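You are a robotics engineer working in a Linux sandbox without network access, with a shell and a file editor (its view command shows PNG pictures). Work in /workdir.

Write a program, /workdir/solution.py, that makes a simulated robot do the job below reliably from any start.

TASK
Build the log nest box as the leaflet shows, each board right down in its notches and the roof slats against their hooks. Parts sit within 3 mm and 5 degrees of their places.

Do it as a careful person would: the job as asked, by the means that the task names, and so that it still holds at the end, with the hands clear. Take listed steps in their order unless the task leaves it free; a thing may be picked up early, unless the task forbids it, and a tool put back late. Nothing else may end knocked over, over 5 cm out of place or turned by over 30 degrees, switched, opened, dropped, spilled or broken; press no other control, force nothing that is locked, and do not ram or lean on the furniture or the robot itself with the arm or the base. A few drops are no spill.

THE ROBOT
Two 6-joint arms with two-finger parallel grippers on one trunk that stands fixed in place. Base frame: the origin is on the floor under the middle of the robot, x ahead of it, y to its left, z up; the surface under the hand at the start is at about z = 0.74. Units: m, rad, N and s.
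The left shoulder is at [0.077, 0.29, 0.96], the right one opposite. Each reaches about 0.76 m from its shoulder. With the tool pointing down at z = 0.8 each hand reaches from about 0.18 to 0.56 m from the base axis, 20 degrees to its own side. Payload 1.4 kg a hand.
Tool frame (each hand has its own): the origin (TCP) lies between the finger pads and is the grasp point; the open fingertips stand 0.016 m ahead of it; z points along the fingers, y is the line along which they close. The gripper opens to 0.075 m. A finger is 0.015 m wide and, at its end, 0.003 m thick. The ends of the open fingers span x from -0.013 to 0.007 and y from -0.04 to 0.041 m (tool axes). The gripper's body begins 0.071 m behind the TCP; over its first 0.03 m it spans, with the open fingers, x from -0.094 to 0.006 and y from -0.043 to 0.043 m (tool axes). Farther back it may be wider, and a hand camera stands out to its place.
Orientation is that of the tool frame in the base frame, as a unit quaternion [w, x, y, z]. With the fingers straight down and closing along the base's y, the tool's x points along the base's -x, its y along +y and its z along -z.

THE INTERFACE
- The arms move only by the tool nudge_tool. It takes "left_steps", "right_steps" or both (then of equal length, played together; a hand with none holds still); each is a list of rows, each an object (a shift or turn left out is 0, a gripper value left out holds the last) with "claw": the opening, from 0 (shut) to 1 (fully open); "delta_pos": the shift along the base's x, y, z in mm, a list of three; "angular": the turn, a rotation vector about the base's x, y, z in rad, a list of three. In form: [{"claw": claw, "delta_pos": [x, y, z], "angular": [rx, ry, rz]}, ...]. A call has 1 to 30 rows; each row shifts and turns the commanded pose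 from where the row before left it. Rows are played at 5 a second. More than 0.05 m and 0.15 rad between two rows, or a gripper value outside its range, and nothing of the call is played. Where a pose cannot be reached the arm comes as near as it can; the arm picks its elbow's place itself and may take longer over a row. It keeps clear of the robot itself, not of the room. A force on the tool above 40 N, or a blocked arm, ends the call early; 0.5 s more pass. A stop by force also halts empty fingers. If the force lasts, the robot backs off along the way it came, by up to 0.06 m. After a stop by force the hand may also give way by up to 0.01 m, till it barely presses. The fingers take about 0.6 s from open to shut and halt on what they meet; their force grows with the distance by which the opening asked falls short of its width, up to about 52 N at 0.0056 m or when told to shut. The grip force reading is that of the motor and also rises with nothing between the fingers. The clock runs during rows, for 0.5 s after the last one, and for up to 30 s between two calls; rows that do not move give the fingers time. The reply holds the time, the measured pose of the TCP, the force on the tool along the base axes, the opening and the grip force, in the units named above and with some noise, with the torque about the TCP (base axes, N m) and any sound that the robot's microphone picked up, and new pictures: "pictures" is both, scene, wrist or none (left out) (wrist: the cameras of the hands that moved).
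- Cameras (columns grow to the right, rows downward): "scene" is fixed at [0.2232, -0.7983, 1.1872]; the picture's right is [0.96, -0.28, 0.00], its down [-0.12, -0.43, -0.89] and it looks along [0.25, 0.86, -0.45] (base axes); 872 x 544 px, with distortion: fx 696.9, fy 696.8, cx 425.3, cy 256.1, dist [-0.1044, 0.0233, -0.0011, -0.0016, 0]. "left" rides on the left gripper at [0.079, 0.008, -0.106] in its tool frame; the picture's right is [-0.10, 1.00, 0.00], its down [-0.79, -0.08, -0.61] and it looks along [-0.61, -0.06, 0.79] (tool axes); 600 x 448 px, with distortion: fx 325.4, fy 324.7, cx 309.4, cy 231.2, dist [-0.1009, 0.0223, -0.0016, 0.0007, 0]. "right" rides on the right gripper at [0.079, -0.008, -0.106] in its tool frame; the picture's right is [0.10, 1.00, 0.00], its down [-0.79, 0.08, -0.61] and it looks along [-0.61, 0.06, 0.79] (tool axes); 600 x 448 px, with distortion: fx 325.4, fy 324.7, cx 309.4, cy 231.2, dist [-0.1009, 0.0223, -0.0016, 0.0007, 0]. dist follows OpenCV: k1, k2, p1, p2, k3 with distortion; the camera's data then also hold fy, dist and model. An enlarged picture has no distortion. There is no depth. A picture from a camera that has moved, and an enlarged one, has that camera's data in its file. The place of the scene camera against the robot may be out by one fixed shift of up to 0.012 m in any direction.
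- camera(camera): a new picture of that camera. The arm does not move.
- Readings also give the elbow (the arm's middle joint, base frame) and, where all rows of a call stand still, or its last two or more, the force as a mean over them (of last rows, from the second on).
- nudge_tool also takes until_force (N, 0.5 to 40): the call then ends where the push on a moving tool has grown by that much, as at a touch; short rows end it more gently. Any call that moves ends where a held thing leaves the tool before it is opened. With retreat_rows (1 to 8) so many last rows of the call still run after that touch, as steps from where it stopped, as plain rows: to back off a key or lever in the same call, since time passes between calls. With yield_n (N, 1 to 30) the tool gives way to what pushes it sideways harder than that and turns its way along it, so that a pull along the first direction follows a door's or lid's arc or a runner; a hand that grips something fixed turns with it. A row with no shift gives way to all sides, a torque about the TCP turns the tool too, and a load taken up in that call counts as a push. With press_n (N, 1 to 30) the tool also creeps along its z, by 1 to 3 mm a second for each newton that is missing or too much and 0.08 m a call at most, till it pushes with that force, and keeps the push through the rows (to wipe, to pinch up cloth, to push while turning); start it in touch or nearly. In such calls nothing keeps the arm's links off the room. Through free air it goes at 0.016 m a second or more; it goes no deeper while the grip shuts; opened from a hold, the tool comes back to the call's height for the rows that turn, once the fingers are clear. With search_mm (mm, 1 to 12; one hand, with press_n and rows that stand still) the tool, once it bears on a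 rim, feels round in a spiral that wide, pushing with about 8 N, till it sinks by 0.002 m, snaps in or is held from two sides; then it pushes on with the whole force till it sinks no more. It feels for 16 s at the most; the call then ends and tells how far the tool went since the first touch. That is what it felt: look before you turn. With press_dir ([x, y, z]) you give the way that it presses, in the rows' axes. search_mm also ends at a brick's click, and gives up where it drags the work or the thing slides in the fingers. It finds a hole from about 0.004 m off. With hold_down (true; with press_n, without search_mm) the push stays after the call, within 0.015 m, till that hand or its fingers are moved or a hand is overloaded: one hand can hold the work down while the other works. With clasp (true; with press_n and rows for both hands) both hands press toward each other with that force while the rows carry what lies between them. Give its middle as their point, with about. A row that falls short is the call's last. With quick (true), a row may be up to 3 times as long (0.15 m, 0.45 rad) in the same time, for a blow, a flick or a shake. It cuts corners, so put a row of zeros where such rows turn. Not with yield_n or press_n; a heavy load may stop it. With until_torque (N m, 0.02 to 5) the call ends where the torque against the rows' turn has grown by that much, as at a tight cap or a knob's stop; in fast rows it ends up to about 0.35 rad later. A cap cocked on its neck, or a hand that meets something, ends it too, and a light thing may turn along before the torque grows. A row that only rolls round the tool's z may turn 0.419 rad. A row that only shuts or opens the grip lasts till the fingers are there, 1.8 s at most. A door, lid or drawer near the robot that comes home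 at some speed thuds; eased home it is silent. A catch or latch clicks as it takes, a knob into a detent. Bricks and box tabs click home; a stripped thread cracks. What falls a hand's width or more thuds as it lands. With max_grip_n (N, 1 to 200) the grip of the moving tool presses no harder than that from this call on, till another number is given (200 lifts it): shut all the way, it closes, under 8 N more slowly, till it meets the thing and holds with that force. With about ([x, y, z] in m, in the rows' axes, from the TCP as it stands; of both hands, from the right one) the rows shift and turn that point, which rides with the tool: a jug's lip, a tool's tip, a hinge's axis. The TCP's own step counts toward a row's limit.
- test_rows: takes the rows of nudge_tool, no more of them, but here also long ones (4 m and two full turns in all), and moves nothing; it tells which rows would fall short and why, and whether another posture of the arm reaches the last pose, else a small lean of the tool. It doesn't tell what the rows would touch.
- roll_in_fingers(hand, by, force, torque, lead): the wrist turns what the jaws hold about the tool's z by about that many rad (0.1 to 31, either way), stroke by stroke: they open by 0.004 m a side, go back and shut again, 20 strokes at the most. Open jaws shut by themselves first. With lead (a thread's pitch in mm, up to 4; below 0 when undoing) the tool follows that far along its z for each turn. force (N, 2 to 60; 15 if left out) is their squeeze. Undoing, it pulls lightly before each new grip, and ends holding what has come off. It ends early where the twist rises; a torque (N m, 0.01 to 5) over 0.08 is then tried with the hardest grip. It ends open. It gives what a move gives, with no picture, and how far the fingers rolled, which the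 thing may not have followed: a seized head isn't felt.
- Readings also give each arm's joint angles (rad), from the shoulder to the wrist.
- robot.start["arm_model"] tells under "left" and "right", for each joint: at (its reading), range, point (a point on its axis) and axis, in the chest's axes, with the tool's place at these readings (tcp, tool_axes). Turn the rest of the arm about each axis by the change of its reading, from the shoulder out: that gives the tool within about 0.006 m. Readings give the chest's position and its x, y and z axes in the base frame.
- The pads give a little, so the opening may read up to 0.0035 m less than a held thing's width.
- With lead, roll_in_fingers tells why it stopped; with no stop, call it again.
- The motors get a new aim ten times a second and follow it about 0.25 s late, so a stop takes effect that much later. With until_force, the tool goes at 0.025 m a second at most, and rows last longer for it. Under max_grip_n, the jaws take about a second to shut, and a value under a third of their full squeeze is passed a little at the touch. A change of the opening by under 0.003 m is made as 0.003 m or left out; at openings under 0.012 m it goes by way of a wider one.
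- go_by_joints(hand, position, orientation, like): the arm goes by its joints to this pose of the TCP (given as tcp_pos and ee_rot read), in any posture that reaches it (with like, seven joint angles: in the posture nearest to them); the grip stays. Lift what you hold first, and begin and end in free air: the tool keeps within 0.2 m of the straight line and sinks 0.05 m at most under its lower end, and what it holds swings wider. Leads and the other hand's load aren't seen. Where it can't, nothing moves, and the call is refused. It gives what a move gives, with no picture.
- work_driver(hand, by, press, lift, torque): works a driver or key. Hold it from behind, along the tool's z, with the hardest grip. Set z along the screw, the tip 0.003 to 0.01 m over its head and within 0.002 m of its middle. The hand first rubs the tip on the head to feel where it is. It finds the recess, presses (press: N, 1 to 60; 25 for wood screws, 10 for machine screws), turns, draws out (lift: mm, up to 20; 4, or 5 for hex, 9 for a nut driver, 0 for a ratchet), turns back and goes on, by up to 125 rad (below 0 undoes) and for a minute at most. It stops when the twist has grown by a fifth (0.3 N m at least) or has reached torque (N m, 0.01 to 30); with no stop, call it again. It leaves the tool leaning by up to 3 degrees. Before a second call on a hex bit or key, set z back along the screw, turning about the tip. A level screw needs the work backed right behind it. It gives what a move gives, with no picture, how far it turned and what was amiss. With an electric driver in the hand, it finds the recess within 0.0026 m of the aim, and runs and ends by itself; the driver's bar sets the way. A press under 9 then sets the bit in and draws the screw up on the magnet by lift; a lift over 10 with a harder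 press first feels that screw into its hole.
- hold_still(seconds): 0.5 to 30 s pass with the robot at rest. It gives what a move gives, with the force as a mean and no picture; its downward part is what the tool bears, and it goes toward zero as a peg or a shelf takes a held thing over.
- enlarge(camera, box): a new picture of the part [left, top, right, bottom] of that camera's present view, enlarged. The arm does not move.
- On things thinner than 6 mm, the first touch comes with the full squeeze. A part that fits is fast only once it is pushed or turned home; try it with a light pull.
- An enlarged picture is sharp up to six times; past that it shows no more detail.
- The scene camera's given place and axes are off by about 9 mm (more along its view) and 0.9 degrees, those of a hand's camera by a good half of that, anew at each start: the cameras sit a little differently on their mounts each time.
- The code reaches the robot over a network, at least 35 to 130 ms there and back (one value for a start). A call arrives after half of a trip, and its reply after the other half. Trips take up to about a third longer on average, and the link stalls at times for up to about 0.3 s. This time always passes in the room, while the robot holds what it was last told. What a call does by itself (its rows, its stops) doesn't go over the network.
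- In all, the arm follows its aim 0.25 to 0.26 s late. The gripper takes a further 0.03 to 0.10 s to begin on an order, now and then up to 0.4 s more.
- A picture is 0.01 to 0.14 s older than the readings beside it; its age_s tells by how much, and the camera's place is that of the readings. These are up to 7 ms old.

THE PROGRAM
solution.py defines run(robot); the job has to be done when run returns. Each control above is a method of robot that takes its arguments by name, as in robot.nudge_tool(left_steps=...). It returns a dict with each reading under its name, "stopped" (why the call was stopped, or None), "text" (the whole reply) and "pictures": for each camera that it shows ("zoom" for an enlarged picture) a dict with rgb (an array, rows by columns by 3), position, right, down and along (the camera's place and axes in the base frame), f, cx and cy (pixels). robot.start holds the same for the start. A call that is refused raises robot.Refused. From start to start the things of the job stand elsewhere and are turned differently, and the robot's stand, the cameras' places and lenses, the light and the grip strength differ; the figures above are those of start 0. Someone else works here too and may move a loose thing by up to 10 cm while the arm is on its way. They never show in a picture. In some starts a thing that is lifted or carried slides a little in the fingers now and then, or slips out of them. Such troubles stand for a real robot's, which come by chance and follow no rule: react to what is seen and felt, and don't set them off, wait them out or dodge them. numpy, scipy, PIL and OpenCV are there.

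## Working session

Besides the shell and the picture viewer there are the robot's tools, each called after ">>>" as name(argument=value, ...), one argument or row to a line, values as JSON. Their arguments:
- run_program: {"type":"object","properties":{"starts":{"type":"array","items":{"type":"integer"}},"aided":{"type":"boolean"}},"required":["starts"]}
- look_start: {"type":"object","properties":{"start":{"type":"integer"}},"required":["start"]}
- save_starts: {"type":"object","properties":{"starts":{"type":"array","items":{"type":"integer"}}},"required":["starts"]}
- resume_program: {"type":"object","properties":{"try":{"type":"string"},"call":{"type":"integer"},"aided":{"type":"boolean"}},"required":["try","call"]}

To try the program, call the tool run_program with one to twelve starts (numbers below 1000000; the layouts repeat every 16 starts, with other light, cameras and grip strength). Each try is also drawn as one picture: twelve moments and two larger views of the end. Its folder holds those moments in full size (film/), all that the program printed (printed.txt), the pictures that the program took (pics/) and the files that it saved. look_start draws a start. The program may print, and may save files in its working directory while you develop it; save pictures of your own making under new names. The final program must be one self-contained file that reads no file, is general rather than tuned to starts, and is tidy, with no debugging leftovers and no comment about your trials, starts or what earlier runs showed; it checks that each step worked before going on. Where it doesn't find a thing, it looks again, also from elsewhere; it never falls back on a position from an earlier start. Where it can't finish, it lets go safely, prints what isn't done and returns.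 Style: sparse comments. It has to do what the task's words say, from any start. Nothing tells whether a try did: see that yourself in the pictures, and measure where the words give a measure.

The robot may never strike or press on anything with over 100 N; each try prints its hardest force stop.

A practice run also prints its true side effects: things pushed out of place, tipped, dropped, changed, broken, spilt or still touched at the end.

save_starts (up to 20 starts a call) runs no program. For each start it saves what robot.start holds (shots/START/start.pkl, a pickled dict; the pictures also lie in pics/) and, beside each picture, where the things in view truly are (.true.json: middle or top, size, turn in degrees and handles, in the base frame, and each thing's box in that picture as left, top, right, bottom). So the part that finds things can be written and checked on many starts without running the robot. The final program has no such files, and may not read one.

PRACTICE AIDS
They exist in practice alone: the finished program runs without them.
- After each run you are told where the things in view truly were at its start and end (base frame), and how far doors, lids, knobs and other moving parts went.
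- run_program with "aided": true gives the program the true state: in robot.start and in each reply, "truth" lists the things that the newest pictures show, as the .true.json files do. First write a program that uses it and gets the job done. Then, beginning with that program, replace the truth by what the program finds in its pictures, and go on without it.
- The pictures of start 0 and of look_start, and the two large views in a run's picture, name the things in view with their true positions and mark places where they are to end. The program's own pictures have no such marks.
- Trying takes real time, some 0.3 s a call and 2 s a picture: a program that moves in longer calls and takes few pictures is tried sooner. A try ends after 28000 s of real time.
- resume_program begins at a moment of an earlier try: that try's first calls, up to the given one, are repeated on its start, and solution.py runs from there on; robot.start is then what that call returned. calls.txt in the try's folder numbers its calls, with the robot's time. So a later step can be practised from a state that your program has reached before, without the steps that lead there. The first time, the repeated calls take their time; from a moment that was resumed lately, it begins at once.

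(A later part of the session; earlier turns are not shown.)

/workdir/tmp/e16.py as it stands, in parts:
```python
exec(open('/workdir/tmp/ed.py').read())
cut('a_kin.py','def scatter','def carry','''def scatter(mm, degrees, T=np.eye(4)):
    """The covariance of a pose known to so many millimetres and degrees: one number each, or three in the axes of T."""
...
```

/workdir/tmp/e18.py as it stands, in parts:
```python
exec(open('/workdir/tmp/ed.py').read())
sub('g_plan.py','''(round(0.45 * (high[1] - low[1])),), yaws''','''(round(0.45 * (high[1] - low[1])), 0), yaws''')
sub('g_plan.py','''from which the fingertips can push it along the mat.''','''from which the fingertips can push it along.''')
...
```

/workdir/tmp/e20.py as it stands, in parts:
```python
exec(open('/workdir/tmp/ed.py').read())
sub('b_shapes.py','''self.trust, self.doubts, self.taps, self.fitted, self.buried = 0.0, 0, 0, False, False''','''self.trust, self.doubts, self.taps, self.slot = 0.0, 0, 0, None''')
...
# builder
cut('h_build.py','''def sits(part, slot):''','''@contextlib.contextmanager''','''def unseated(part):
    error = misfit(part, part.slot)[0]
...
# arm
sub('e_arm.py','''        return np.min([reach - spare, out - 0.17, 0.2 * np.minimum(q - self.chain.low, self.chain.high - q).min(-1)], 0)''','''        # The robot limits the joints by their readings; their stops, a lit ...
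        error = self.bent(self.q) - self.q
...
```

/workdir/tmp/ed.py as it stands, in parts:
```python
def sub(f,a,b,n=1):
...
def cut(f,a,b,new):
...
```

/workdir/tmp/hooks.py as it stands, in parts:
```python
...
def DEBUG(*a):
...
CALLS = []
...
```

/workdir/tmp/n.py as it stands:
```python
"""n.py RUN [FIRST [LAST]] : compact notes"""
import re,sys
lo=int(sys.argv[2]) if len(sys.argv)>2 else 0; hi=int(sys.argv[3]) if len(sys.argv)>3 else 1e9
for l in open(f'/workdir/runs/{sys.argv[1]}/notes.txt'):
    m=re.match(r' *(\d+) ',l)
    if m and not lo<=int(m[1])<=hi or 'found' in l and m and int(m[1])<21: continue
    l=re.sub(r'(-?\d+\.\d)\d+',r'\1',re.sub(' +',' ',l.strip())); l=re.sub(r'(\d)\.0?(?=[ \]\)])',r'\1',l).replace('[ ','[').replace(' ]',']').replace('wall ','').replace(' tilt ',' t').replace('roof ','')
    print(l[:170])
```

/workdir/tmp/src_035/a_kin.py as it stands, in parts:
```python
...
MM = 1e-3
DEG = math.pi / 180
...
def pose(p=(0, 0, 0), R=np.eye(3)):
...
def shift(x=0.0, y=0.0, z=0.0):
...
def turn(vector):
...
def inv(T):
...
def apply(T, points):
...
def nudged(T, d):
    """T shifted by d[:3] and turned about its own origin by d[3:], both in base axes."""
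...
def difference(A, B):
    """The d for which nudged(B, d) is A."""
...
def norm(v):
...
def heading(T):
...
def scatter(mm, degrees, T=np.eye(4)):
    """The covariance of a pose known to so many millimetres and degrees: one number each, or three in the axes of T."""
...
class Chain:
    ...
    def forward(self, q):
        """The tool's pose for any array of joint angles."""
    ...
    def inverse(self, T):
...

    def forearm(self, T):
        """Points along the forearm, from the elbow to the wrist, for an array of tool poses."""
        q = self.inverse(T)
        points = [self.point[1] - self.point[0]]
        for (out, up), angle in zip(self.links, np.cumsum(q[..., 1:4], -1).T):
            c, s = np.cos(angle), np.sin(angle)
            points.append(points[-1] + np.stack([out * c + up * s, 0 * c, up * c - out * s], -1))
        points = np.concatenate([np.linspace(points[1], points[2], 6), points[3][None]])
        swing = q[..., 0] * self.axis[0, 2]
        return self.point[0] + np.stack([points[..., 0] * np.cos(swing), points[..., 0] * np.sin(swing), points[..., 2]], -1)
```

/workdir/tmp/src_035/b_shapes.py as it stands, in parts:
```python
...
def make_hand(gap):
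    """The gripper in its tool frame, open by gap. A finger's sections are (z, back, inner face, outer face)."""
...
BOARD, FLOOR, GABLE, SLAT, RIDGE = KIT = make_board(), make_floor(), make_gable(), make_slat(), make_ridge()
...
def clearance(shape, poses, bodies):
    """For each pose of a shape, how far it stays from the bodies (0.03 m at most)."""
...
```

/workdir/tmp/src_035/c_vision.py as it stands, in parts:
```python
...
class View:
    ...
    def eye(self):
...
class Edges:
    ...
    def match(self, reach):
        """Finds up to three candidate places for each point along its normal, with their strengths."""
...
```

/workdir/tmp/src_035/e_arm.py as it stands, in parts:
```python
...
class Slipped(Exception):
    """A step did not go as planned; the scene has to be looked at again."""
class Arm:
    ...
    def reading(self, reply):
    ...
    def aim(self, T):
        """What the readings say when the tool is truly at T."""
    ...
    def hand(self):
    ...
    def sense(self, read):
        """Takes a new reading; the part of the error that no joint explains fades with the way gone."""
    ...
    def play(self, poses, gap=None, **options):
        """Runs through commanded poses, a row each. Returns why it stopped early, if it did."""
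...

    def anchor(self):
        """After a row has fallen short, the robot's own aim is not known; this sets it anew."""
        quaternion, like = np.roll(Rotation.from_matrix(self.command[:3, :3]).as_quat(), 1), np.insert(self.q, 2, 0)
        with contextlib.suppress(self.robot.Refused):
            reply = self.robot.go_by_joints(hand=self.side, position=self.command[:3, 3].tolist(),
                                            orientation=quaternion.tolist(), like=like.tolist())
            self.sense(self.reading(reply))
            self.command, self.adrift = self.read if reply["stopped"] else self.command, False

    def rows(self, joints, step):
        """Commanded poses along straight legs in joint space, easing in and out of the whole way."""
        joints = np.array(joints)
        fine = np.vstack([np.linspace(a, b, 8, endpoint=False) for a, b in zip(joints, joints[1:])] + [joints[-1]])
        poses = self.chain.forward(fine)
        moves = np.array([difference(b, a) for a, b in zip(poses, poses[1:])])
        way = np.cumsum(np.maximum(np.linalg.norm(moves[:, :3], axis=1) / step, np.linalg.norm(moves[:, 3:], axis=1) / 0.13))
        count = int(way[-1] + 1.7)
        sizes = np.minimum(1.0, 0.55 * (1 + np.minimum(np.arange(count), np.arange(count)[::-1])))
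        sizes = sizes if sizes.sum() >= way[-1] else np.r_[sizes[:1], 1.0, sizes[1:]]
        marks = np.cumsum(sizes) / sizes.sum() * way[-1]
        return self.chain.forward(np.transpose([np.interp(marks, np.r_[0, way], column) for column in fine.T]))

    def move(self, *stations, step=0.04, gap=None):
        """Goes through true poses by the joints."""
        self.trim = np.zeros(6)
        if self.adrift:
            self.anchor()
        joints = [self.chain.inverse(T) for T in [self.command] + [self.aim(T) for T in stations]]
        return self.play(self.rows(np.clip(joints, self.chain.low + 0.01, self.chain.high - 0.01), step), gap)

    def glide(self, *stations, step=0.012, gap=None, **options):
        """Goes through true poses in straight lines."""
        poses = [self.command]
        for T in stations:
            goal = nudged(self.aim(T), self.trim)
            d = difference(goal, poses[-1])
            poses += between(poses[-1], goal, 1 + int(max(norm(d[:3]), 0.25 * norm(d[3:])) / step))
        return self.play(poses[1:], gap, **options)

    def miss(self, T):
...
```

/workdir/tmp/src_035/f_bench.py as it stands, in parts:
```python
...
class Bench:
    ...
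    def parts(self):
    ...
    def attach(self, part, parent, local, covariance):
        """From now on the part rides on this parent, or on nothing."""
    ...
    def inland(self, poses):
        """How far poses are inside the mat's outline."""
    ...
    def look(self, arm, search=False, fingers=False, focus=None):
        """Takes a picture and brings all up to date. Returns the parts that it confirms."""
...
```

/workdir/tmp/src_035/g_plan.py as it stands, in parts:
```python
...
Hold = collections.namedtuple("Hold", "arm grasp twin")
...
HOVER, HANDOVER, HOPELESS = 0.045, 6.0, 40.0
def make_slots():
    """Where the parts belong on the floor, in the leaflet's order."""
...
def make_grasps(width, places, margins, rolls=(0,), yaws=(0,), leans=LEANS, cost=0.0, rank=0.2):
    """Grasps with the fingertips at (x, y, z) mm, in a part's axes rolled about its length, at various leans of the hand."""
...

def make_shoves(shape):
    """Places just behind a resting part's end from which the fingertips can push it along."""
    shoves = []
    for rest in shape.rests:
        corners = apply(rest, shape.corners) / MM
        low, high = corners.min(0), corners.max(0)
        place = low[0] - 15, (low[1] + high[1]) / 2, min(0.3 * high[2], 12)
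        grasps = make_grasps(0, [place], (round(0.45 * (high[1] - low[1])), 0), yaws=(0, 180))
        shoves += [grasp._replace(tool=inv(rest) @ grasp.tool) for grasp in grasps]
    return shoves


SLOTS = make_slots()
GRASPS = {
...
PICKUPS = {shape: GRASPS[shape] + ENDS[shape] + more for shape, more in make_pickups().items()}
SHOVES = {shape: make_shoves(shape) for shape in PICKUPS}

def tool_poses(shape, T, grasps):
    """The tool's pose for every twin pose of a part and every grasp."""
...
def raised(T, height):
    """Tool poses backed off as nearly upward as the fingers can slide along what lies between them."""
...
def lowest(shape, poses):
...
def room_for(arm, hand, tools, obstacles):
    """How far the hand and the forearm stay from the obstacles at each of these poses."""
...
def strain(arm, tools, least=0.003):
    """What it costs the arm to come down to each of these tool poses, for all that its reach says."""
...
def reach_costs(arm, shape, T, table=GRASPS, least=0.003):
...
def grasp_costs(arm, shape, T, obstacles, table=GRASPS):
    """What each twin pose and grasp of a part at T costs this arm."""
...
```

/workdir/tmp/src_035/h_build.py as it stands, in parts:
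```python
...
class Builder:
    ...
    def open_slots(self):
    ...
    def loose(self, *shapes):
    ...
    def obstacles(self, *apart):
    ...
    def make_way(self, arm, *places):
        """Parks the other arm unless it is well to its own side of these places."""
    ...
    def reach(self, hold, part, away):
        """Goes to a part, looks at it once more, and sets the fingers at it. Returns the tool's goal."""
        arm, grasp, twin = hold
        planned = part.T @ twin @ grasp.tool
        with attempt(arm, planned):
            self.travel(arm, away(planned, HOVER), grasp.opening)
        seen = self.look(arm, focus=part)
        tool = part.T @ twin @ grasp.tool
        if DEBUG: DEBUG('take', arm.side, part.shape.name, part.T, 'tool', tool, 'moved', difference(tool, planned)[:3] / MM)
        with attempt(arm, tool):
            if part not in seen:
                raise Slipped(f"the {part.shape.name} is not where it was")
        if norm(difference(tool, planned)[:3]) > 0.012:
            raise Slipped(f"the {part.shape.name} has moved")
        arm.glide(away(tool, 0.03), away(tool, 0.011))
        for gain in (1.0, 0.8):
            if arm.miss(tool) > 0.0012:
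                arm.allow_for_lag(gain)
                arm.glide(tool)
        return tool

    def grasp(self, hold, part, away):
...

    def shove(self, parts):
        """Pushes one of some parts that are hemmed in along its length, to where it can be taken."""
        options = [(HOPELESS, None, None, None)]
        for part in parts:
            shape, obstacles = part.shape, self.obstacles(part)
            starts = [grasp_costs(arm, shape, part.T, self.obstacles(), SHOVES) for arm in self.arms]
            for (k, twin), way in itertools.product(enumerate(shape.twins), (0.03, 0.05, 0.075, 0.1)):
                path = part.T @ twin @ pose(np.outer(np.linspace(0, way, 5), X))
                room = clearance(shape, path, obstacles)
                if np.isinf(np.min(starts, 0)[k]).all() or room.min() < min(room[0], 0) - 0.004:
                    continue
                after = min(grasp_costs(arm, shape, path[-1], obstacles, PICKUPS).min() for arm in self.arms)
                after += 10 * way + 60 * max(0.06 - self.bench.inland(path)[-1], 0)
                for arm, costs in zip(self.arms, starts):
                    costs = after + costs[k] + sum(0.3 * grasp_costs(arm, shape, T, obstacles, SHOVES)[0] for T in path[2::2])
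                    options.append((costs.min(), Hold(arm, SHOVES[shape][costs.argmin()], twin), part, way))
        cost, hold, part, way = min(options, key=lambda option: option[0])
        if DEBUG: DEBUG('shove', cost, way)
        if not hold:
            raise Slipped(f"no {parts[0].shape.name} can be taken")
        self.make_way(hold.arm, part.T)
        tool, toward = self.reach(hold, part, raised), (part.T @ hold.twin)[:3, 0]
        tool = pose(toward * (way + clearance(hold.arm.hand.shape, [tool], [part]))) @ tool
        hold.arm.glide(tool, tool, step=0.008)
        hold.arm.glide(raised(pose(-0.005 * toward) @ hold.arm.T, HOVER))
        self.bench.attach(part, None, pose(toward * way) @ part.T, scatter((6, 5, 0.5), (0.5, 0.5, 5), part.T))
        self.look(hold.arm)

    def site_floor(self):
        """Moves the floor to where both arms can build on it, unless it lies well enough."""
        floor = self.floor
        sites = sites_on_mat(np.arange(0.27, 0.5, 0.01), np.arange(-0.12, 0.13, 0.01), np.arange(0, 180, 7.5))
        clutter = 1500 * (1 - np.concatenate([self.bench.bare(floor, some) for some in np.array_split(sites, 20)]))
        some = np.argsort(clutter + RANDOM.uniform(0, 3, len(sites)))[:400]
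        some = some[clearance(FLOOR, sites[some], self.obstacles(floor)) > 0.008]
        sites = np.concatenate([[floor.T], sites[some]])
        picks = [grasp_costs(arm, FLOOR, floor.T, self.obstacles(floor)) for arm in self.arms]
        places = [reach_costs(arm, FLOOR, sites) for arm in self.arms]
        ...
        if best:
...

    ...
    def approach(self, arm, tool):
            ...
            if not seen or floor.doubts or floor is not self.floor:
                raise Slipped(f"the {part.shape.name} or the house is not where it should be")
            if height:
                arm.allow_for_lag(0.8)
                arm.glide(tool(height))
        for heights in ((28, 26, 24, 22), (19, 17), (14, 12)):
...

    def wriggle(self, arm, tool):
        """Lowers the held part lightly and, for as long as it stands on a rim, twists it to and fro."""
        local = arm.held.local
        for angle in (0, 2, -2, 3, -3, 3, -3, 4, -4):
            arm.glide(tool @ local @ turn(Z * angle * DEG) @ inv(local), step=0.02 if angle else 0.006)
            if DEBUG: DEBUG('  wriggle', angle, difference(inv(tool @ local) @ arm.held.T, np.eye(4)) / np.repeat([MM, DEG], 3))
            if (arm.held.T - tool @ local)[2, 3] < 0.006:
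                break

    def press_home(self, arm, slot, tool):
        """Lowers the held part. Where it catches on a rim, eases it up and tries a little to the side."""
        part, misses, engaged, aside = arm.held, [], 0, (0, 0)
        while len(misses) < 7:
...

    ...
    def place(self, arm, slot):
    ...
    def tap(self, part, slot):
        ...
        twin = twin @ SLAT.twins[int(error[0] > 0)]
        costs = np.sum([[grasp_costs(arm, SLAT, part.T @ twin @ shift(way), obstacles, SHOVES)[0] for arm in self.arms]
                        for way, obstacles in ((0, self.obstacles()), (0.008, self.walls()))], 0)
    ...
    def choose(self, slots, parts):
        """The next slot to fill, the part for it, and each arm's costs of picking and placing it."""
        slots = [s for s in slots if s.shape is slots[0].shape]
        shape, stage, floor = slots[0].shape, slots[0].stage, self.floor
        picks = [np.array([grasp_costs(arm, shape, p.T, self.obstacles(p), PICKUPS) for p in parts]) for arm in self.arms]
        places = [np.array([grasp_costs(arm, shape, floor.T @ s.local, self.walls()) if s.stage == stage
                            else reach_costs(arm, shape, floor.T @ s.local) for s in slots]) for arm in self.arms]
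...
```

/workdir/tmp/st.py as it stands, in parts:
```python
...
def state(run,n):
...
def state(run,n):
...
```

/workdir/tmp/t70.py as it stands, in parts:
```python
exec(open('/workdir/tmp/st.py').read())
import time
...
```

```bash
cd /workdir && cat > tmp/e1.py <<'EOF'
exec(open('tmp/ed.py').read())
sub('a_kin.py', '''    def forearm(self, T):
''', '''    def limited(self, T):
        """Joint angles for any array of tool poses, kept within their ranges."""
        return np.clip(self.inverse(T), self.low + 0.01, self.high - 0.01)

    def feasible(self, T):
        """The poses themselves where the joints can take them; else poses at their places, turned as little as need be."""
        near = T
        for _ in range(6):
            near = self.forward(self.limited(pose(T[..., :3, 3], near[..., :3, :3])))
        return near

    def forearm(self, T):
''')
cut('e_arm.py', '''    def anchor(self):''', '''    def rows(self''', '''    def anchor(self):
        """After a row has fallen short, the robot's own aim is not known; this sets it anew."""
        if not self.adrift:
            return
        goal = self.chain.feasible(self.read)
        quaternion, like = np.roll(Rotation.from_matrix(goal[:3, :3]).as_quat(), 1), np.insert(self.q, 2, 0)
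        with contextlib.suppress(self.robot.Refused):
            reply = self.robot.go_by_joints(hand=self.side, position=goal[:3, 3].tolist(),
                                            orientation=quaternion.tolist(), like=like.tolist())
            self.sense(self.reading(reply))
            self.command, self.adrift = self.read if reply["stopped"] else goal, False

''')
sub('e_arm.py', '''        if self.adrift:
            self.anchor()
        joints = [self.chain.inverse(T) for T in [self.command] + [self.aim(T) for T in stations]]
        return self.play(self.rows(np.clip(joints, self.chain.low + 0.01, self.chain.high - 0.01), step), gap)
''', '''        self.anchor()
        joints = self.chain.limited(np.array([self.command] + [self.aim(T) for T in stations]))
        return self.play(self.rows(joints, step), gap)
''')
sub('e_arm.py', '''        poses = [self.command]
        for T in stations:
''', '''        self.anchor()
        poses = [self.command]
        for T in stations:
''')
sub('e_arm.py', '''        return self.play(poses[1:], gap, **options)
''', '''        if DEBUG: norm(self.chain.feasible(poses[-1]) - poses[-1]) > 0.002 and DEBUG('  CLIPPED', difference(self.chain.feasible(poses[-1]), poses[-1]) / np.repeat([MM, DEG], 3))
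        return self.play(self.chain.feasible(np.array(poses[1:])), gap, **options)
''')
cut('h_build.py', '''    def wriggle(self''', '''    def press_home(self''', '''    def wriggle(self, arm, tool):
        """Lowers the held part lightly. For as long as it stands on a rim, twists it to and fro and steers it to its place."""
        local = arm.held.local
        for angle in (0, 2, -2, 3, -3, 3, -3, 4, -4):
            stopped = arm.glide(tool @ local @ turn(Z * angle * DEG) @ inv(local), step=0.02 if angle else 0.006)
            off = (arm.held.T - tool @ local)[:3, 3]
            if DEBUG: DEBUG('  wriggle', angle, difference(inv(tool @ local) @ arm.held.T, np.eye(4)) / np.repeat([MM, DEG], 3))
            if stopped or off[2] < 0.006 or norm(off[:2]) > 0.006:
                break
            arm.trim[:2] -= 0.6 * off[:2]

''')
sub('h_build.py', '''                raise Slipped(f"the {part.shape.name} or the house is not where it should be")
''', '''                raise Slipped(f"the {part.shape.name} or the house is not where it should be")
            if np.isinf(strain(arm, tool(0), -0.004)):
                raise Slipped(f"the {part.shape.name} cannot be set in as it is held")
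''')
sub('h_build.py', '''        seen = self.look(arm, focus=part)
        tool = part.T @ twin @ grasp.tool
''', '''        tool = planned
        for _ in range(3):
            seen = self.look(arm, focus=part)
            before, tool = tool, part.T @ twin @ grasp.tool
            if part not in seen or norm((tool - before)[:3, 3]) < 0.003:
                break
''')
sub('h_build.py', '''        slots = [s for s in slots if s.shape is slots[0].shape]
        shape, stage, floor = slots[0].shape, slots[0].stage, self.floor
''', '''        shape, stage, floor = slots[0].shape, slots[0].stage, self.floor
        slots = [s for k, s in enumerate(slots) if s.stage == stage or s.shape is shape and k < len(parts)]
''')
sub('h_build.py', '(0.03, 0.05, 0.075, 0.1)):', '(0.03, 0.05, 0.075, 0.1, 0.14)):')
sub('g_plan.py', '''yaws=(0, 180))
        shoves''', '''yaws=(0, 180))
        grasps += make_grasps(0, [place], (0,), yaws=(45, -45, 90, -90, 135, -135), leans=(-20, -38, -46), cost=2.0)
        shoves''')
EOF
python tmp/e1.py; cat > tmp/t81.py <<'EOF'
exec(open('/workdir/tmp/st.py').read())
import time
J=state('035_start78',546)
class Stop(Exception): pass
def reach(hold,part,away): 
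    print(hold.arm.side,(part.T@hold.twin@hold.grasp.tool).round(3)); raise Stop
J.reach=reach; J.make_way=lambda *a:None
t=time.time()
try: J.shove(J.loose(SLAT))
except (Stop,Slipped) as e: print(repr(e))
print(time.time()-t)
a=J.arms[1]
T=a.chain.forward(np.array([.8,.8,.84,1.7,1.7,-.6])); print(difference(a.chain.feasible(T),T), a.chain.inverse(a.chain.feasible(T)))
T=a.chain.forward(np.array([.8,.8,.84,1.3,1.7,-.6])); print(difference(a.chain.feasible(T),T))
T=shift(.2,0.2,0)@T; print(difference(a.chain.feasible(T),T), a.chain.inverse(a.chain.feasible(T)),a.chain.low,a.chain.high)
EOF
OMP_NUM_THREADS=1 python tmp/t81.py
```

```text
Slipped('no roof slat can be taken')
2.740926742553711
[-0.   -0.    0.    0.12 -0.12 -0.  ] [ 0.8   0.59  1.15  1.43  1.7  -0.6 ]
[-0. -0. -0.  0. -0.  0.]
[-0.16 -0.16 -0.07 -0.   -0.    0.  ] [ 0.79  1.26  0.26  1.43  1.7  -0.61] [-2.58 -1.54  0.03 -1.54  0.03 -2.06] [3.02 2.06 3.05 1.54 3.11 2.06]
```

```bash
cd /workdir && cat > tmp/t82.py <<'EOF'
exec(open('/workdir/tmp/st.py').read())
J=state('035_start78',546); self=J
part=J.loose(SLAT)[0]; shape,obstacles=part.shape,J.obstacles(part)
print(part.T.round(3), J.floor.T[:3,3],[ (p.shape.name,p.T[:3,3].round(3)) for p in J.loose()])
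starts=[grasp_costs(arm, shape, part.T, self.obstacles(), SHOVES) for arm in self.arms]
print([s.min(1) for s in starts],[reach_costs(a,shape,part.T,SHOVES).min(1) for a in J.arms])
for (k, twin), way in itertools.product(enumerate(shape.twins), (0.03, 0.05, 0.075, 0.1,.14)):
    path = part.T @ twin @ pose(np.outer(np.linspace(0, way, 5), X))
    room = clearance(shape, path, obstacles)
    after = [grasp_costs(arm, shape, path[-1], obstacles, PICKUPS).min() for arm in self.arms]
    print(k,way,path[-1][:2,3],room*1000,after,[[grasp_costs(arm, shape, T, obstacles, SHOVES)[0].min() for T in path[2::2]] for arm in J.arms])
EOF
OMP_NUM_THREADS=1 python tmp/t82.py | sed 's/np.float64//g'
```

```text
[[ 1.    0.06  0.    0.54]
 [-0.06  1.    0.   -0.06]
 [-0.   -0.    1.    0.75]
 [ 0.    0.    0.    1.  ]] [0.49 0.05 0.75] [('ridge', array([0.34, 0.05, 0.75])), ('roof slat', array([ 0.54, -0.06,  0.75]))]
[array([inf, inf]), array([4.43, 5.24])] [array([0.15,  inf]), array([0.  , 0.94])]
0 0.03 [ 0.57 -0.06] [2.38 2.87 3.37 3.87 4.36] [(inf), (inf)] [[(inf), (inf)], [(4.0), (4.0152643189599475)]]
0 0.05 [ 0.59 -0.06] [2.38 3.21 4.03 4.86 5.68] [(inf), (inf)] [[(inf), (inf)], [(4.0475785609545225), (3.871010835023146)]]
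0 0.075 [ 0.62 -0.06] [2.38 3.62 4.86 6.1  7.34] [(inf), (inf)] [[(inf), (inf)], [(4.000000000000001), (3.9422913753795044)]]
0 0.1 [ 0.64 -0.07] [2.38 4.03 5.68 7.34 8.99] [(inf), (inf)] [[(inf), (inf)], [(3.871010835023146), (3.8497783336403977)]]
0 0.14 [ 0.68 -0.07] [ 2.38  4.69  7.01  9.32 30.  ] [(inf), (inf)] [[(inf), (inf)], [(3.7566757536014492), (5.425273115577905)]]
1 0.03 [ 0.51 -0.06] [2.38 1.88 1.39 0.89 0.39] [(inf), (inf)] [[(inf), (inf)], [(4.499012946094908), (4.816178770459853)]]
1 0.05 [ 0.49 -0.06] [ 2.38  1.55  0.73 -0.1  -0.91] [(inf), (inf)] [[(inf), (inf)], [(4.602998744972664), (4.899231442732256)]]
1 0.075 [ 0.47 -0.06] [ 2.38  1.14 -0.1  -0.29 -0.76] [(inf), (inf)] [[(inf), (inf)], [(5.721294203908883), (3.741641208253098)]]
1 0.1 [ 0.44 -0.05] [ 2.38  0.73 -0.91 -0.76 -0.86] [(inf), (inf)] [[(inf), (inf)], [(4.899231442732256), (3.8934566221991913)]]
1 0.14 [ 0.4  -0.05] [ 2.38  0.06 -1.16 -1.19 -1.19] [(inf), (inf)] [[(inf), (inf)], [(3.794429080675232), (4.0)]]
```

```bash
cd /workdir && cat > tmp/e1.py <<'EOF'
exec(open('tmp/ed.py').read())
cut('g_plan.py', 'def make_shoves(', 'SLOTS = make_slots()', '''def make_shoves(shape, side):
    """Places at a resting part's rear end from which the fingertips can push it along, or to one side."""
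    shoves = []
    for rest in shape.rests:
        corners = apply(rest, shape.corners) / MM
        low, high = corners.min(0), corners.max(0)
        across = (low[1] + high[1] - side * (high[1] - low[1] + 30)) / 2
        place = low[0] + (14 if side else -15), across, min(0.3 * high[2], 12)
        grasps = make_grasps(0, [place], (0,) if side else (round(0.45 * (high[1] - low[1])), 0), yaws=(0, 180))
        grasps += make_grasps(0, [place], (0,), yaws=(45, -45, 90, -90, 135, -135), leans=(-20, -38, -46), cost=2.0)
        shoves += [grasp._replace(tool=inv(rest) @ grasp.tool) for grasp in grasps]
    return shoves


def pushed(T, side, way):
    """The motion of a part at T whose rear end is pushed this far."""
    along = T[:3, 0] * [1, 1, 0]
    pivot = pose(T[:3, 3] + 0.07 * along)
    return pivot @ turn(Z * -side * way / 0.13) @ inv(pivot) if side else pose(way * along)


''')
sub('g_plan.py', 'SHOVES = {shape: make_shoves(shape) for shape in PICKUPS}', 'SHOVES = {side: {shape: make_shoves(shape, side) for shape in PICKUPS} for side in (0, 1, -1)}')
cut('h_build.py', '    def shove(self', '    def site_floor(', '''    def shoves(self, part):
        """The ways to push a part, each with its cost and that of taking the part afterwards."""
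        shape, obstacles = part.shape, self.obstacles(part)
        for side, table in SHOVES.items():
            starts = np.array([grasp_costs(arm, shape, part.T, self.obstacles(), table) for arm in self.arms])
            for (k, twin), way in itertools.product(enumerate(shape.twins), (0.03, 0.05, 0.075, 0.1, 0.14)):
                path = np.array([pushed(part.T @ twin, side, w) @ part.T for w in np.linspace(0, way, 5)])
                room = clearance(shape, path, obstacles)
                if np.isinf(starts[:, k]).all() or room.min() < min(room[0], 0) - 0.004:
                    continue
                stuck = 12 + 150 * max(0.25 - norm((path[-1] - self.floor.T)[:2, 3]), 0)
                after = min(grasp_costs(arm, shape, path[-1], bodies, PICKUPS).min() + more
                            for arm in self.arms for bodies, more in ((obstacles, 0), ([], stuck)))
                after += 20 * way + 60 * max(0.06 - self.bench.inland(path)[-1], 0)
                for arm, costs in zip(self.arms, starts):
                    costs = after + costs[k] + sum(0.3 * grasp_costs(arm, shape, T, obstacles, table)[k] for T in path[2::2])
                    yield costs.min(), Hold(arm, table[shape][costs.argmin()], twin), part, side, way

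    def shove(self, parts):
        """Pushes one of some parts that are hemmed in to where it can be taken, or at least away from the house."""
        options = [option for part in parts for option in self.shoves(part) if option[0] < 2 * HOPELESS]
        if not options:
            raise Slipped(f"no {parts[0].shape.name} can be taken")
        cost, hold, part, side, way = min(options, key=lambda option: option[0])
        if DEBUG: DEBUG('shove', cost, side, way)
        arm = hold.arm
        self.make_way(arm, part.T)
        tool = self.reach(hold, part, raised)
        T, far = part.T @ hold.twin, way + clearance(arm.hand.shape, [tool], [part])[0]
        arm.glide(*[pushed(T, side, w) @ tool for w in np.linspace(0, far, 5)], step=0.008)
        arm.glide(raised(pushed(T, side, far - 0.008) @ tool, HOVER))
        self.bench.attach(part, None, pushed(T, side, way) @ part.T, scatter((8, 8, 0.5), (0.5, 0.5, 7)))
        self.look(arm)

''')
sub('h_build.py', "cost, hold, part, side, way = min(options", "_, hold, part, side, way = min(options")
sub('h_build.py', "DEBUG('shove', cost, side, way)", "DEBUG('shove', _, side, way)")
sub('h_build.py', 'obstacles, SHOVES)[0] for arm', 'obstacles, SHOVES[0])[0] for arm')
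EOF
python tmp/e1.py; cat > tmp/t81.py <<'EOF'
exec(open('/workdir/tmp/st.py').read())
import time
J=state('035_start78',546)
t=time.time()
for c,h,p,s,w in sorted(J.shoves(J.loose(SLAT)[0]),key=lambda o:o[0])[:8]: print(round(c,2),h.arm.side,s,w,(p.T@h.twin@h.grasp.tool)[:3,2:].T.ravel())
print(time.time()-t)
EOF
OMP_NUM_THREADS=1 python tmp/t81.py; python build.py dev 035_start78 546
```

```text
36.63 right 0 0.1 [ 0.04  0.72 -0.7   0.45 -0.06  0.77]
36.65 right 0 0.14 [ 0.04  0.72 -0.7   0.45 -0.06  0.77]
37.17 right 0 0.075 [ 0.04  0.72 -0.7   0.45 -0.06  0.77]
37.69 right 0 0.05 [ 0.04  0.72 -0.7   0.45 -0.06  0.77]
37.9 right 0 0.03 [ 0.04  0.72 -0.7   0.45 -0.06  0.77]
41.98 right 0 0.03 [ 0.46  0.41 -0.79  0.63 -0.07  0.77]
44.48 right 0 0.05 [ 0.54  0.48 -0.7   0.62 -0.07  0.77]
inf left 0 0.03 [-0.   -0.   -1.    0.45 -0.05  0.77]
2.868701219558716
2330 lines
```

>>> resume_program(
  try="035_start78",
  call=546,
  aided=true,
)

```text
start 78: the program ran to its end; ended at 988 s after 103 calls; force stops 0; side effects: none; picture: runs/036_start78/film.png
truly, at the start (base frame, m): nest box floor middle [0.485, 0.046, 0.767], turned -89.0 degrees; notched wall board middle [0.362, 0.22, 0.77], turned 1.0 degrees; notched wall board middle [0.534, 0.222, 0.77], turned 1.0 degrees; notched wall board middle [0.362, 0.265, 0.77], turned 1.0 degrees; notched wall board middle [0.534, 0.267, 0.77], turned 1.0 degrees; notched wall board middle [0.362, 0.31, 0.77], turned 1.0 degrees; notched wall board middle [0.534, 0.312, 0.77], turned 1.0 degrees; notched wall board middle [0.361, 0.355, 0.77], turned 1.0 degrees; notched wall board middle [0.533, 0.357, 0.77], turned 1.0 degrees; notched wall board middle [0.361, 0.4, 0.77], turned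 1.0 degrees; notched wall board middle [0.533, 0.402, 0.77], turned 1.0 degrees; entrance gable middle [0.369, -0.3, 0.781], turned 1.0 degrees; plain gable middle [0.537, -0.298, 0.781], turned 1.0 degrees; green roof slat middle [0.367, -0.13, 0.757], turned -89.0 degrees; green roof slat middle [0.537, -0.128, 0.757], turned -89.0 degrees; green roof slat middle [0.368, -0.21, 0.757], turned -89.0 degrees
truly, at the end (base frame, m): nest box floor middle [0.485, 0.046, 0.767], turned -89.0 degrees; notched wall board middle [0.538, 0.045, 0.845], turned 91.0 degrees; notched wall board middle [0.485, 0.098, 0.785], turned 1.0 degrees; notched wall board middle [0.434, 0.045, 0.805], turned -89.0 degrees; notched wall board middle [0.486, -0.006, 0.785], turned 1.0 degrees; notched wall board middle [0.485, 0.097, 0.825], turned 1.0 degrees; notched wall board middle [0.538, 0.046, 0.805], turned -89.0 degrees; notched wall board middle [0.434, 0.045, 0.845], turned -89.0 degrees; notched wall board middle [0.486, -0.007, 0.825], turned 1.0 degrees; notched wall board middle [0.487, -0.007, 0.865], turned 0.0 degrees; notched wall board middle [0.486, 0.097, 0.865], turned 0.0 degrees; entrance gable middle [0.539, 0.046, 0.896], turned 90.0 degrees; plain gable middle [0.435, 0.045, 0.896], turned 90.0 degrees; green roof slat middle [0.485, 0.104, 0.895], turned -90.0 degrees; green roof slat middle [0.625, -0.039, 0.757], turned -68.0 degrees; green roof slat middle [0.486, 0.019, 0.917], turned -90.0 degrees
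no roof slat can be taken
the roof slat is not where it was
the roof slat is not where it was
the roof slat is not where it was
the roof slat is not where it was
the roof slat is not where it was
the roof slat is not where it was
the roof slat is not where it was
no roof slat can be taken
Not in place: 1 roof slat, 1 ridge
calls 103, real 500 s, in calls 442 s
```

```bash
cd /workdir && python tmp/n.py 036_start78 | cut -c1-150 | grep -v refind | head -60; python tmp/tc.py 036_start78 0 700 | head -20; cat > tmp/t82.py <<'EOF'
exec(open('/workdir/tmp/st.py').read())
J=state('035_start78',546); self=J
part=J.loose(SLAT)[0]; shape,obstacles=part.shape,J.obstacles(part)
arm=J.arms[1]
for side in (1,-1):
    t=SHOVES[side]; rc=reach_costs(arm,shape,part.T,t)[1]; tools=tool_poses(shape,part.T,t[shape])[1]
    for g in np.flatnonzero(np.isfinite(rc)):
        h=make_hand(0); way=np.array([raised(tools[g],x) for x in (0,.02,HOVER)])
        print(side,g,tools[g][:3,2:].T.ravel(),room_for(arm,h,way,obstacles)*1000,clearance(h,way,[part])*1000)
EOF
OMP_NUM_THREADS=1 python tmp/t82.py | head -20
```

```text
546 inspect [541.2 -59.7 754.1] right (547 -106.3 873.8 | 94.9 t24.4)
548 inspect [541.2 -59.7 754.1] right (544.5 -99.4 896.4 | 90.9 t20.9)
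550 shove 36.6 0 0.1
552 take right slat (541.3 -59.7 754.1 | -3.4 t0.1) tool (449.8 -64.8 769.1 | -93.4 t45.9) moved [0 -0 -0]
557 inspect [636.2 -51 754.2] right (572.5 -73.1 921.6 | -56.6 t25.9)
559 inspect [635.7 -52.1 754.5] right (573.5 -85.3 925.7 | -68.5 t23.7)
561 TROUBLE no slat can be taken
561 inspect [635.5 -52.3 754.5] right (592.3 -93.6 908.1 | -57 t21.5)
563 inspect [635.3 -52.4 754.4] right (596.4 -95.4 894 | -56.2 t22.1)
565 shove 37.8 0 0.0
567 slid slat (629.1 -53.1 754.6 | 6 t0.9) 106.8 118.2 0.8 [-6 -0.7 -0]
568 take right slat (629.2 -53.3 754.6 | 5.9 t1) tool (539.5 -73 768.3 | -83.2 t45.5) moved [-6.1 -0.3 -0.3]
574 inspect [647.9 -47.2 763.6] right (583 -85.3 913.9 | -44.7 t29.9)
576 inspect [647.7 -46.4 763.2] right (608.5 -91.3 902.6 | -46 t23.6)
578 shove 41.5 -1 0.0
580 take right slat (647.6 -46.4 763.2 | 10 t9.6) tool (700.9 -71.2 787.3 | -168.3 t55.5) moved [-0 -0 0]
586 inspect [643 -31.1 763.2] right (583.9 -62.2 928.2 | -43.5 t26.4)
588 lost slat (643.1 -31.1 763.2 | 23.2 t9.6)
588 found slat (637.9 -45.7 756.8 | 12 t3.4) 8 0
588 inspect [643 -31.1 750] right (599.8 -69.8 917.1 | -41.1 t22.1)
590 inspect [637.7 -45.9 757.3] right (580.6 -88.1 916.6 | -64.8 t24.3)
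592 inspect [637.9 -46.1 756.9] right (599.6 -92.1 900.2 | -44.6 t23.3)
594 shove 43.8 -1 0.0
596 take right slat (638 -46 756.8 | 12 t4.9) tool (694.3 -67.6 776.5 | -163.7 t48.9) moved [0 0 -0.5]
602 inspect [632.8 -30.7 756.7] right (580.6 -85.3 897 | 95.4 t33.1)
604 inspect [633.2 -40.5 756.7] right (586.3 -91.5 922.8 | 96.6 t28.6)
606 shove 44.1 -1 0.0
608 take right slat (633.3 -40.7 756.8 | 21.6 t4.9) tool (692.5 -52.6 776.7 | -154 t49) moved [0 0 0]
608 TROUBLE the slat is not where it was
608 inspect [633.3 -40.6 756.8] right (594.3 -102.8 909.2 | 102.2 t31.4)
610 inspect [633.5 -40.8 756.7] right (600.2 -87.4 916.9 | 88.1 t26)
612 shove 49.9 -1 0.0
614 take right slat (633.5 -40.8 756.8 | 21.5 t4.9) tool (692.7 -52.9 776.6 | -154.2 t49) moved [0 0 0]
614 TROUBLE the slat is not where it was
614 inspect [633.5 -40.7 756.7] right (593.1 -71.6 890.6 | 98.4 t23.7)
616 inspect [633.5 -40.6 756.7] right (598.5 -76.8 895.2 | 100.4 t23.6)
618 shove 55.7 -1 0.0
620 take right slat (633.5 -40.6 756.7 | 21.6 t4.9) tool (692.7 -52.6 776.5 | -154.1 t48.9) moved [0 0 0]
620 TROUBLE the slat is not where it was
620 inspect [633.5 -40.6 756.7] right (574.1 -75.7 900.3 | 97.5 t29)
622 inspect [633.5 -40.5 756.6] right (588.7 -60.4 891.7 | 109.4 t21)
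624 shove 61.5 -1 0.0
626 take right slat (633.5 -40.6 756.7 | 21.6 t4.8) tool (692.7 -52.4 776.4 | -154 t48.9) moved [0 0 0]
626 TROUBLE the slat is not where it was
626 inspect [633.4 -40.5 756.7] right (591.8 -76.4 891.7 | 101.6 t25.2)
628 inspect [633.4 -40.5 756.7] right (588.8 -82.6 921.2 | 90.9 t26.3)
630 shove 67.3 -1 0.0
632 take right slat (633.5 -40.5 756.7 | 21.7 t4.8) tool (692.7 -52.4 776.4 | -154 t48.9) moved [0 0 0]
632 TROUBLE the slat is not where it was
632 inspect [633.4 -40.5 756.6] right (572.9 -66.9 905 | 104.6 t26)
634 inspect [633.4 -40.5 756.6] right (596.8 -85.1 914.9 | 95.7 t25.6)
636 shove 73.1 -1 0.0
638 take right slat (633.5 -40.5 756.7 | 21.7 t4.8) tool (692.7 -52.4 776.4 | -154 t48.9) moved [0 0 0]
638 TROUBLE the slat is not where it was
638 inspect [633.4 -40.5 756.6] right (599.1 -78.9 906.1 | 92.3 t24)
640 inspect [633.4 -40.5 756.6] right (583.3 -102 881 | 89 t37.1)
642 shove 79 -1 0.0
644 take right slat (633.5 -40.6 756.6 | 21.7 t4.8) tool (692.7 -52.4 776.4 | -154 t48.9) moved [0 0 0]
644 TROUBLE the slat is not where it was
644 inspect [633.5 -40.5 756.6] right (595 -78.3 924.7 | 86.9 t24)
2 floor [485  46 767] -89.0 0
2 board [538  45 845] 90.0 0
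2 board [485  98 785] 1.0 0
2 board [434  45 805] -89.0 0
2 board [486  -6 785] 1.0 0
2 board [485  97 825] 1.0 0
2 board [538  46 805] -89.0 0
2 board [434  45 845] -90.0 0
2 board [486  -7 825] 1.0 0
2 board [487  -7 865] 0.0 0
2 board [486  97 865] 0.0 0
2 gable [539  46 896] 90.0 0
2 gable [435  45 896] 90.0 0
2 slat [485 104 895] -90.0 35
2 slat [535 -62 757] -93.0 0
2 slat [486  18 917] -90.0 35
11 slat [621 -50 758] -84.0 2
28 slat [638 -42 766] -80.0 10
40 slat [629 -42 760] -78.0 5
56 slat [625 -39 757] -68.0 1
1 14 [ 0.61 -0.04 -0.79  0.6  -0.03  0.77] [-11.78  -5.61  -5.59] [10.97 12.4  30.  ]
1 15 [ 0.72 -0.04 -0.69  0.59 -0.03  0.77] [-22.22  -6.02  -4.98] [ 4.41 12.4  30.  ]
1 36 [ 0.46  0.41 -0.79  0.6  -0.04  0.77] [-3.32 -3.36 -2.43] [ 6.3  10.25 30.  ]
1 37 [ 0.54  0.48 -0.7   0.6  -0.04  0.77] [-3.47 -2.95 -1.05] [ 6.13 10.6  30.  ]
-1 13 [ 0.5  -0.03 -0.87  0.59 -0.1   0.77] [17.39 15.98 13.98] [11.1 12.4 30. ]
-1 14 [ 0.61 -0.04 -0.79  0.59 -0.1   0.77] [15.91 14.83 12.36] [10.97 12.4  30.  ]
-1 15 [ 0.72 -0.04 -0.69  0.59 -0.1   0.77] [14.   13.79 12.35] [ 3.3 12.4 30. ]
-1 31 [ 0.04  0.72 -0.7   0.6  -0.11  0.77] [30. 30. 30.] [11.28 17.19 30.  ]
-1 36 [ 0.46  0.41 -0.79  0.59 -0.1   0.77] [17.91 22.03 27.47] [ 8.27 16.07 30.  ]
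-1 37 [ 0.54  0.48 -0.7   0.59 -0.1   0.77] [27.22 24.14 30.  ] [ 9.61 15.73 30.  ]
```

```bash
cd /workdir && cat > tmp/exp41.py <<'EOF'
def resumed(J):
    part, arm = J.loose(SLAT)[0], J.arms[1]
    table = {SLAT: make_grasps(0, [(0, 0, 15)], (0,), yaws=range(0, 360, 30), leans=(-20, -30, -38, -46))}
    costs = grasp_costs(arm, SLAT, part.T, J.obstacles(part), table)[0]
    DEBUG('costs', costs.min())
    J.make_way(arm, part.T)
    tool = J.reach(Hold(arm, table[SLAT][costs.argmin()], np.eye(4)), part, raised)
    DEBUG('lowest', lowest(arm.hand.shape, arm.T) / MM, part.T)
    tool = shift(z=-0.012) @ tool
    for y in (0, -0.02, -0.05, -0.09):
        arm.glide(shift(y=y) @ tool, step=0.008)
        DEBUG('drag', y, arm.T, lowest(arm.hand.shape, arm.T) / MM, CALLS[-1][2]['right_force'])
        J.robot.camera(camera='right')
    arm.glide(shift(z=0.06) @ arm.T)
    J.look(arm, search=True)
    J.wind_up = lambda: None
EOF
python build.py tmp/exp41.py 035_start78 546
```

```text
2348 lines
```

>>> resume_program(
  try="035_start78",
  call=546,
  aided=true,
)

```text
start 78: the program ran to its end; ended at 787 s after 14 calls; force stops 0; side effects: none; picture: runs/037_start78/film.png
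truly, at the start (base frame, m): nest box floor middle [0.485, 0.046, 0.767], turned -89.0 degrees; notched wall board middle [0.362, 0.22, 0.77], turned 1.0 degrees; notched wall board middle [0.534, 0.222, 0.77], turned 1.0 degrees; notched wall board middle [0.362, 0.265, 0.77], turned 1.0 degrees; notched wall board middle [0.534, 0.267, 0.77], turned 1.0 degrees; notched wall board middle [0.362, 0.31, 0.77], turned 1.0 degrees; notched wall board middle [0.534, 0.312, 0.77], turned 1.0 degrees; notched wall board middle [0.361, 0.355, 0.77], turned 1.0 degrees; notched wall board middle [0.533, 0.357, 0.77], turned 1.0 degrees; notched wall board middle [0.361, 0.4, 0.77], turned 1.0 degrees; notched wall board middle [0.533, 0.402, 0.77], turned 1.0 degrees; entrance gable middle [0.369, -0.3, 0.781], turned 1.0 degrees; plain gable middle [0.537, -0.298, 0.781], turned 1.0 degrees; green roof slat middle [0.367, -0.13, 0.757], turned -89.0 degrees; green roof slat middle [0.537, -0.128, 0.757], turned -89.0 degrees; green roof slat middle [0.368, -0.21, 0.757], turned -89.0 degrees
truly, at the end (base frame, m): nest box floor middle [0.485, 0.046, 0.767], turned -89.0 degrees; notched wall board middle [0.434, 0.045, 0.805], turned -89.0 degrees; notched wall board middle [0.486, -0.006, 0.785], turned 1.0 degrees; notched wall board middle [0.538, 0.046, 0.805], turned -89.0 degrees; notched wall board middle [0.434, 0.045, 0.845], turned -90.0 degrees; notched wall board middle [0.486, -0.007, 0.825], turned 1.0 degrees; notched wall board middle [0.487, -0.007, 0.865], turned 0.0 degrees; notched wall board middle [0.486, 0.097, 0.865], turned 0.0 degrees; entrance gable middle [0.539, 0.046, 0.896], turned 90.0 degrees; plain gable middle [0.435, 0.045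, 0.896], turned 90.0 degrees; green roof slat middle [0.485, 0.104, 0.895], turned -90.0 degrees; green roof slat middle [0.535, -0.062, 0.757], turned -93.0 degrees; green roof slat middle [0.486, 0.018, 0.917], turned -90.0 degrees; green roof slat middle [0.487, -0.013, 0.895], turned -90.0 degrees; walnut ridge beam middle [0.328, 0.045, 0.77], turned -89.0 degrees; log nest box leaflet middle [0.786, -0.137, 0.873], turned -91.0 degrees
calls 14, real 39 s, in calls 38 s
```

```bash
cd /workdir && python tmp/n.py 037_start78 | cut -c1-150 | grep -v refind | head -20; python tmp/tc.py 037_start78 0 700 | tail -n +16; python build.py dev
```

```text
546 costs 2.0
548 take right slat (541.2 -59.7 754.1 | -3.4 t0.1) tool (540.6 -70.1 784.1 | -93.4 t45.9) moved [0 0 0]
550 lowest 767.1 (541.2 -59.7 754.1 | -3.4 t0.1)
551 drag 0 (544.9 -67.6 779.4 | -92 t46.7) 763.5 [-1.0, -0.1, 1.5]
553 drag -0 (547.4 -83.4 779.5 | -91.1 t47.6) 761.1 [7.1, 1.0, 0.6]
555 drag -0 (540.3 -118.8 768.5 | -93.2 t46.2) 752.5 [0.1, -0.3, -1.1]
557 drag -0 (539.2 -158.1 766.6 | -93.4 t46.4) 750.6 [0.3, 0.4, -0.5]
2 leaflet [ 786 -137  873] -91.0 0
2328 lines
```

```bash
cd /workdir && cat > tmp/e1.py <<'EOF'
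exec(open('tmp/ed.py').read())
cut('g_plan.py', 'def make_shoves(', 'def pushed(', '''def make_shoves(shape, side):
    """Places at a resting part's rear end from which the fingertips can push it along, or to one side."""
    shoves, tip = [], shift(z=16 * MM)
    for rest in shape.rests:
        corners = apply(rest, shape.corners) / MM
        low, high = corners.min(0), corners.max(0)
        middle, width = (low[1] + high[1]) / 2, high[1] - low[1]
        places = [(low[0] + (9 if side else -gap), middle - side * (width / 2 + gap), min(0.3 * high[2], 12)) for gap in (15, 9, 22)]
        grasps = [] if side else make_grasps(0, places[:1], (round(0.45 * width), 0), yaws=(0, 180))
        for grasp in make_grasps(0, places, (0,), yaws=range(0, 360, 45), leans=(0, -20, -38, 20), cost=1.5):
            grasps += [grasp._replace(tool=grasp.tool @ tip @ turn(X * cant * DEG) @ inv(tip)) for cant in (0, 30, -30)]
        shoves += [grasp._replace(tool=inv(rest) @ grasp.tool) for grasp in grasps]
    return shoves


''')
sub('h_build.py', "60 * max(0.06 - self.bench.inland(path)[-1], 0)", "2000 * max(0.01 - self.bench.inland(path[-1] @ shape.twins @ shift(0.07)).min(), 0)")
EOF
python tmp/e1.py; cat > tmp/t83.py <<'EOF'
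exec(open('/workdir/tmp/st.py').read())
import time,glob,sys,re
rng=np.random.default_rng(int(sys.argv[1])); N=collections.Counter()
runs=sorted(glob.glob('/workdir/runs/035*')+glob.glob('/workdir/runs/033*'))[int(sys.argv[1])%2::2]
for r in runs:
    run=r.split('/')[-1]
    marks=[(int(l.split()[0]),l) for l in open(r+'/notes.txt') if re.match(r'\s*\d+ choose (roof|ridge|gable)',l)]
    for n,l in marks:
        try: J=state(run,n)
        except FileNotFoundError: continue
        slots=J.open_slots(); parts=J.loose(slots[0].shape); ch=J.choose(slots,parts)
        if not ch: continue
        part=ch[1]; T0=part.T
        for k in range(3):
            for _ in range(50):
                a,d=rng.uniform(0,6.3),rng.uniform(.03,.1)
                T=nudged(T0,np.r_[d*math.cos(a),d*math.sin(a),0,0,0,rng.normal()*.15])
                if clearance(part.shape,[T],J.obstacles(part))[0]>0.003 and J.bench.inland(T@part.shape.twins@shift(.07)).min()>0: break
            else: continue
            part.T=part.local=T
            c=min(grasp_costs(a,part.shape,T,J.obstacles(part),PICKUPS).min() for a in J.arms)
            if c<HOPELESS: N[part.shape.name,'take']+=1; continue
            t=time.time(); o=min(J.shoves(part),key=lambda o:o[0],default=(np.inf,0,0,0,0))
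            N[part.shape.name,'shove' if o[0]<16 else 'bad']+=1
            L=inv(J.floor.T)@T
            print(run,n,part.shape.name,(T[:2,3]*1000).round(),round(heading(T)/DEG),'floor',(J.floor.T[:2,3]*1000).round(),round(heading(J.floor.T)/DEG),'| %.1f'%o[0],o[3],o[4],'%.0fs'%(time.time()-t),flush=True)
print(N)
EOF
for k in 0 1; do OMP_NUM_THREADS=1 timeout 560 python tmp/t83.py $k > tmp/o$k.txt 2>&1 & done; wait; cat tmp/o0.txt tmp/o1.txt
```

```text
033_start59 413 roof slat [ 511. -166.] 169 floor [483. -42.] 82 | 6.2 1 0.1 17s
033_start69 344 roof slat [ 472. -154.] -180 floor [414. -42.] 90 | 4.4 1 0.03 21s
033_start69 377 roof slat [ 322. -149.] -6 floor [414. -42.] 89 | 5.8 -1 0.03 30s
033_start73 432 roof slat [ 476. -144.] -170 floor [429. -27.] -83 | 4.4 -1 0.03 25s
033_start73 460 roof slat [ 346. -140.] -4 floor [429. -27.] -83 | 9.6 0 0.1 22s
033_start75 391 roof slat [ 364. -266.] 174 floor [490. -88.] 59 | 17.7 1 0.05 22s
035_start77 478 roof slat [ 321. -315.] -18 floor [ 464. -100.] 75 | 8.4 1 0.14 19s
035_start79 294 gable [ 597. -329.] 12 floor [475.  18.] -78 | 9.6 0 0.03 4s
035_start79 380 roof slat [578. -78.] -168 floor [475.  19.] -78 | 39.5 -1 0.03 4s
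035_start79 380 roof slat [586. -67.] -159 floor [475.  19.] -78 | 93.5 0 0.03 3s
035_start83 433 roof slat [ 310. -183.] -7 floor [399.  -3.] -23 | 4.4 1 0.03 39s
035_start87 374 roof slat [ 330. -234.] 176 floor [413.  -3.] -89 | 3.7 0 0.03 25s
035_start87 476 ridge [316. -14.] -90 floor [413.  -3.] -89 | 5.2 0 0.075 54s
Counter({('roof slat', 'take'): 130, ('gable', 'take'): 71, ('ridge', 'take'): 41, ('roof slat', 'shove'): 8, ('roof slat', 'bad'): 3, ('gable', 'shove'): 1, ('ridge', 'shove'): 1})
033_start65 347 roof slat [ 427. -120.] 3 floor [442. -10.] -87 | 5.2 -1 0.05 23s
033_start65 482 ridge [538.   6.] 94 floor [442. -10.] -87 | 7.7 0 0.03 3s
033_start68 415 roof slat [ 303. -188.] -15 floor [406. -93.] 82 | 10.5 0 0.05 29s
033_start68 415 roof slat [ 325. -213.] 3 floor [406. -93.] 82 | 5.1 -1 0.05 26s
033_start68 529 ridge [495.   0.] -17 floor [405. -93.] 83 | 4.4 1 0.03 39s
033_start70 358 roof slat [ 476. -125.] -4 floor [453.  -0.] 75 | 4.8 -1 0.03 27s
033_start74 385 roof slat [ 389. -182.] 176 floor [425. -73.] 90 | 7.5 -1 0.075 25s
033_start76 378 roof slat [ 471. -227.] -3 floor [ 466. -106.] 78 | 4.5 -1 0.03 18s
033_start76 402 roof slat [ 310. -288.] -11 floor [ 466. -106.] 78 | 15.8 -1 0.03 24s
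035_start78 457 roof slat [544. -76.] -175 floor [492.  48.] 90 | 7.9 -1 0.03 18s
035_start78 457 roof slat [538. -66.] 179 floor [492.  48.] 90 | 8.4 1 0.1 18s
035_start80 465 roof slat [ 437. -105.] -177 floor [391.   3.] -90 | 4.9 1 0.03 29s
035_start84 407 roof slat [ 311. -171.] -22 floor [399. -89.] -22 | 36.9 -1 0.03 33s
035_start84 407 roof slat [ 287. -268.] -10 floor [399. -89.] -22 | 19.3 -1 0.05 22s
035_start84 513 ridge [462.   9.] 155 floor [399. -88.] -23 | 4.3 1 0.05 36s
035_start86 430 roof slat [ 391. -127.] 174 floor [465. -11.] 90 | 4.7 1 0.03 37s
035_start88 418 roof slat [546. 120.] 8 floor [449. 229.] 109 | 7.4 0 0.03 16s
Counter({('roof slat', 'take'): 131, ('gable', 'take'): 72, ('ridge', 'take'): 27, ('roof slat', 'shove'): 12, ('ridge', 'shove'): 3, ('roof slat', 'bad'): 2})
```

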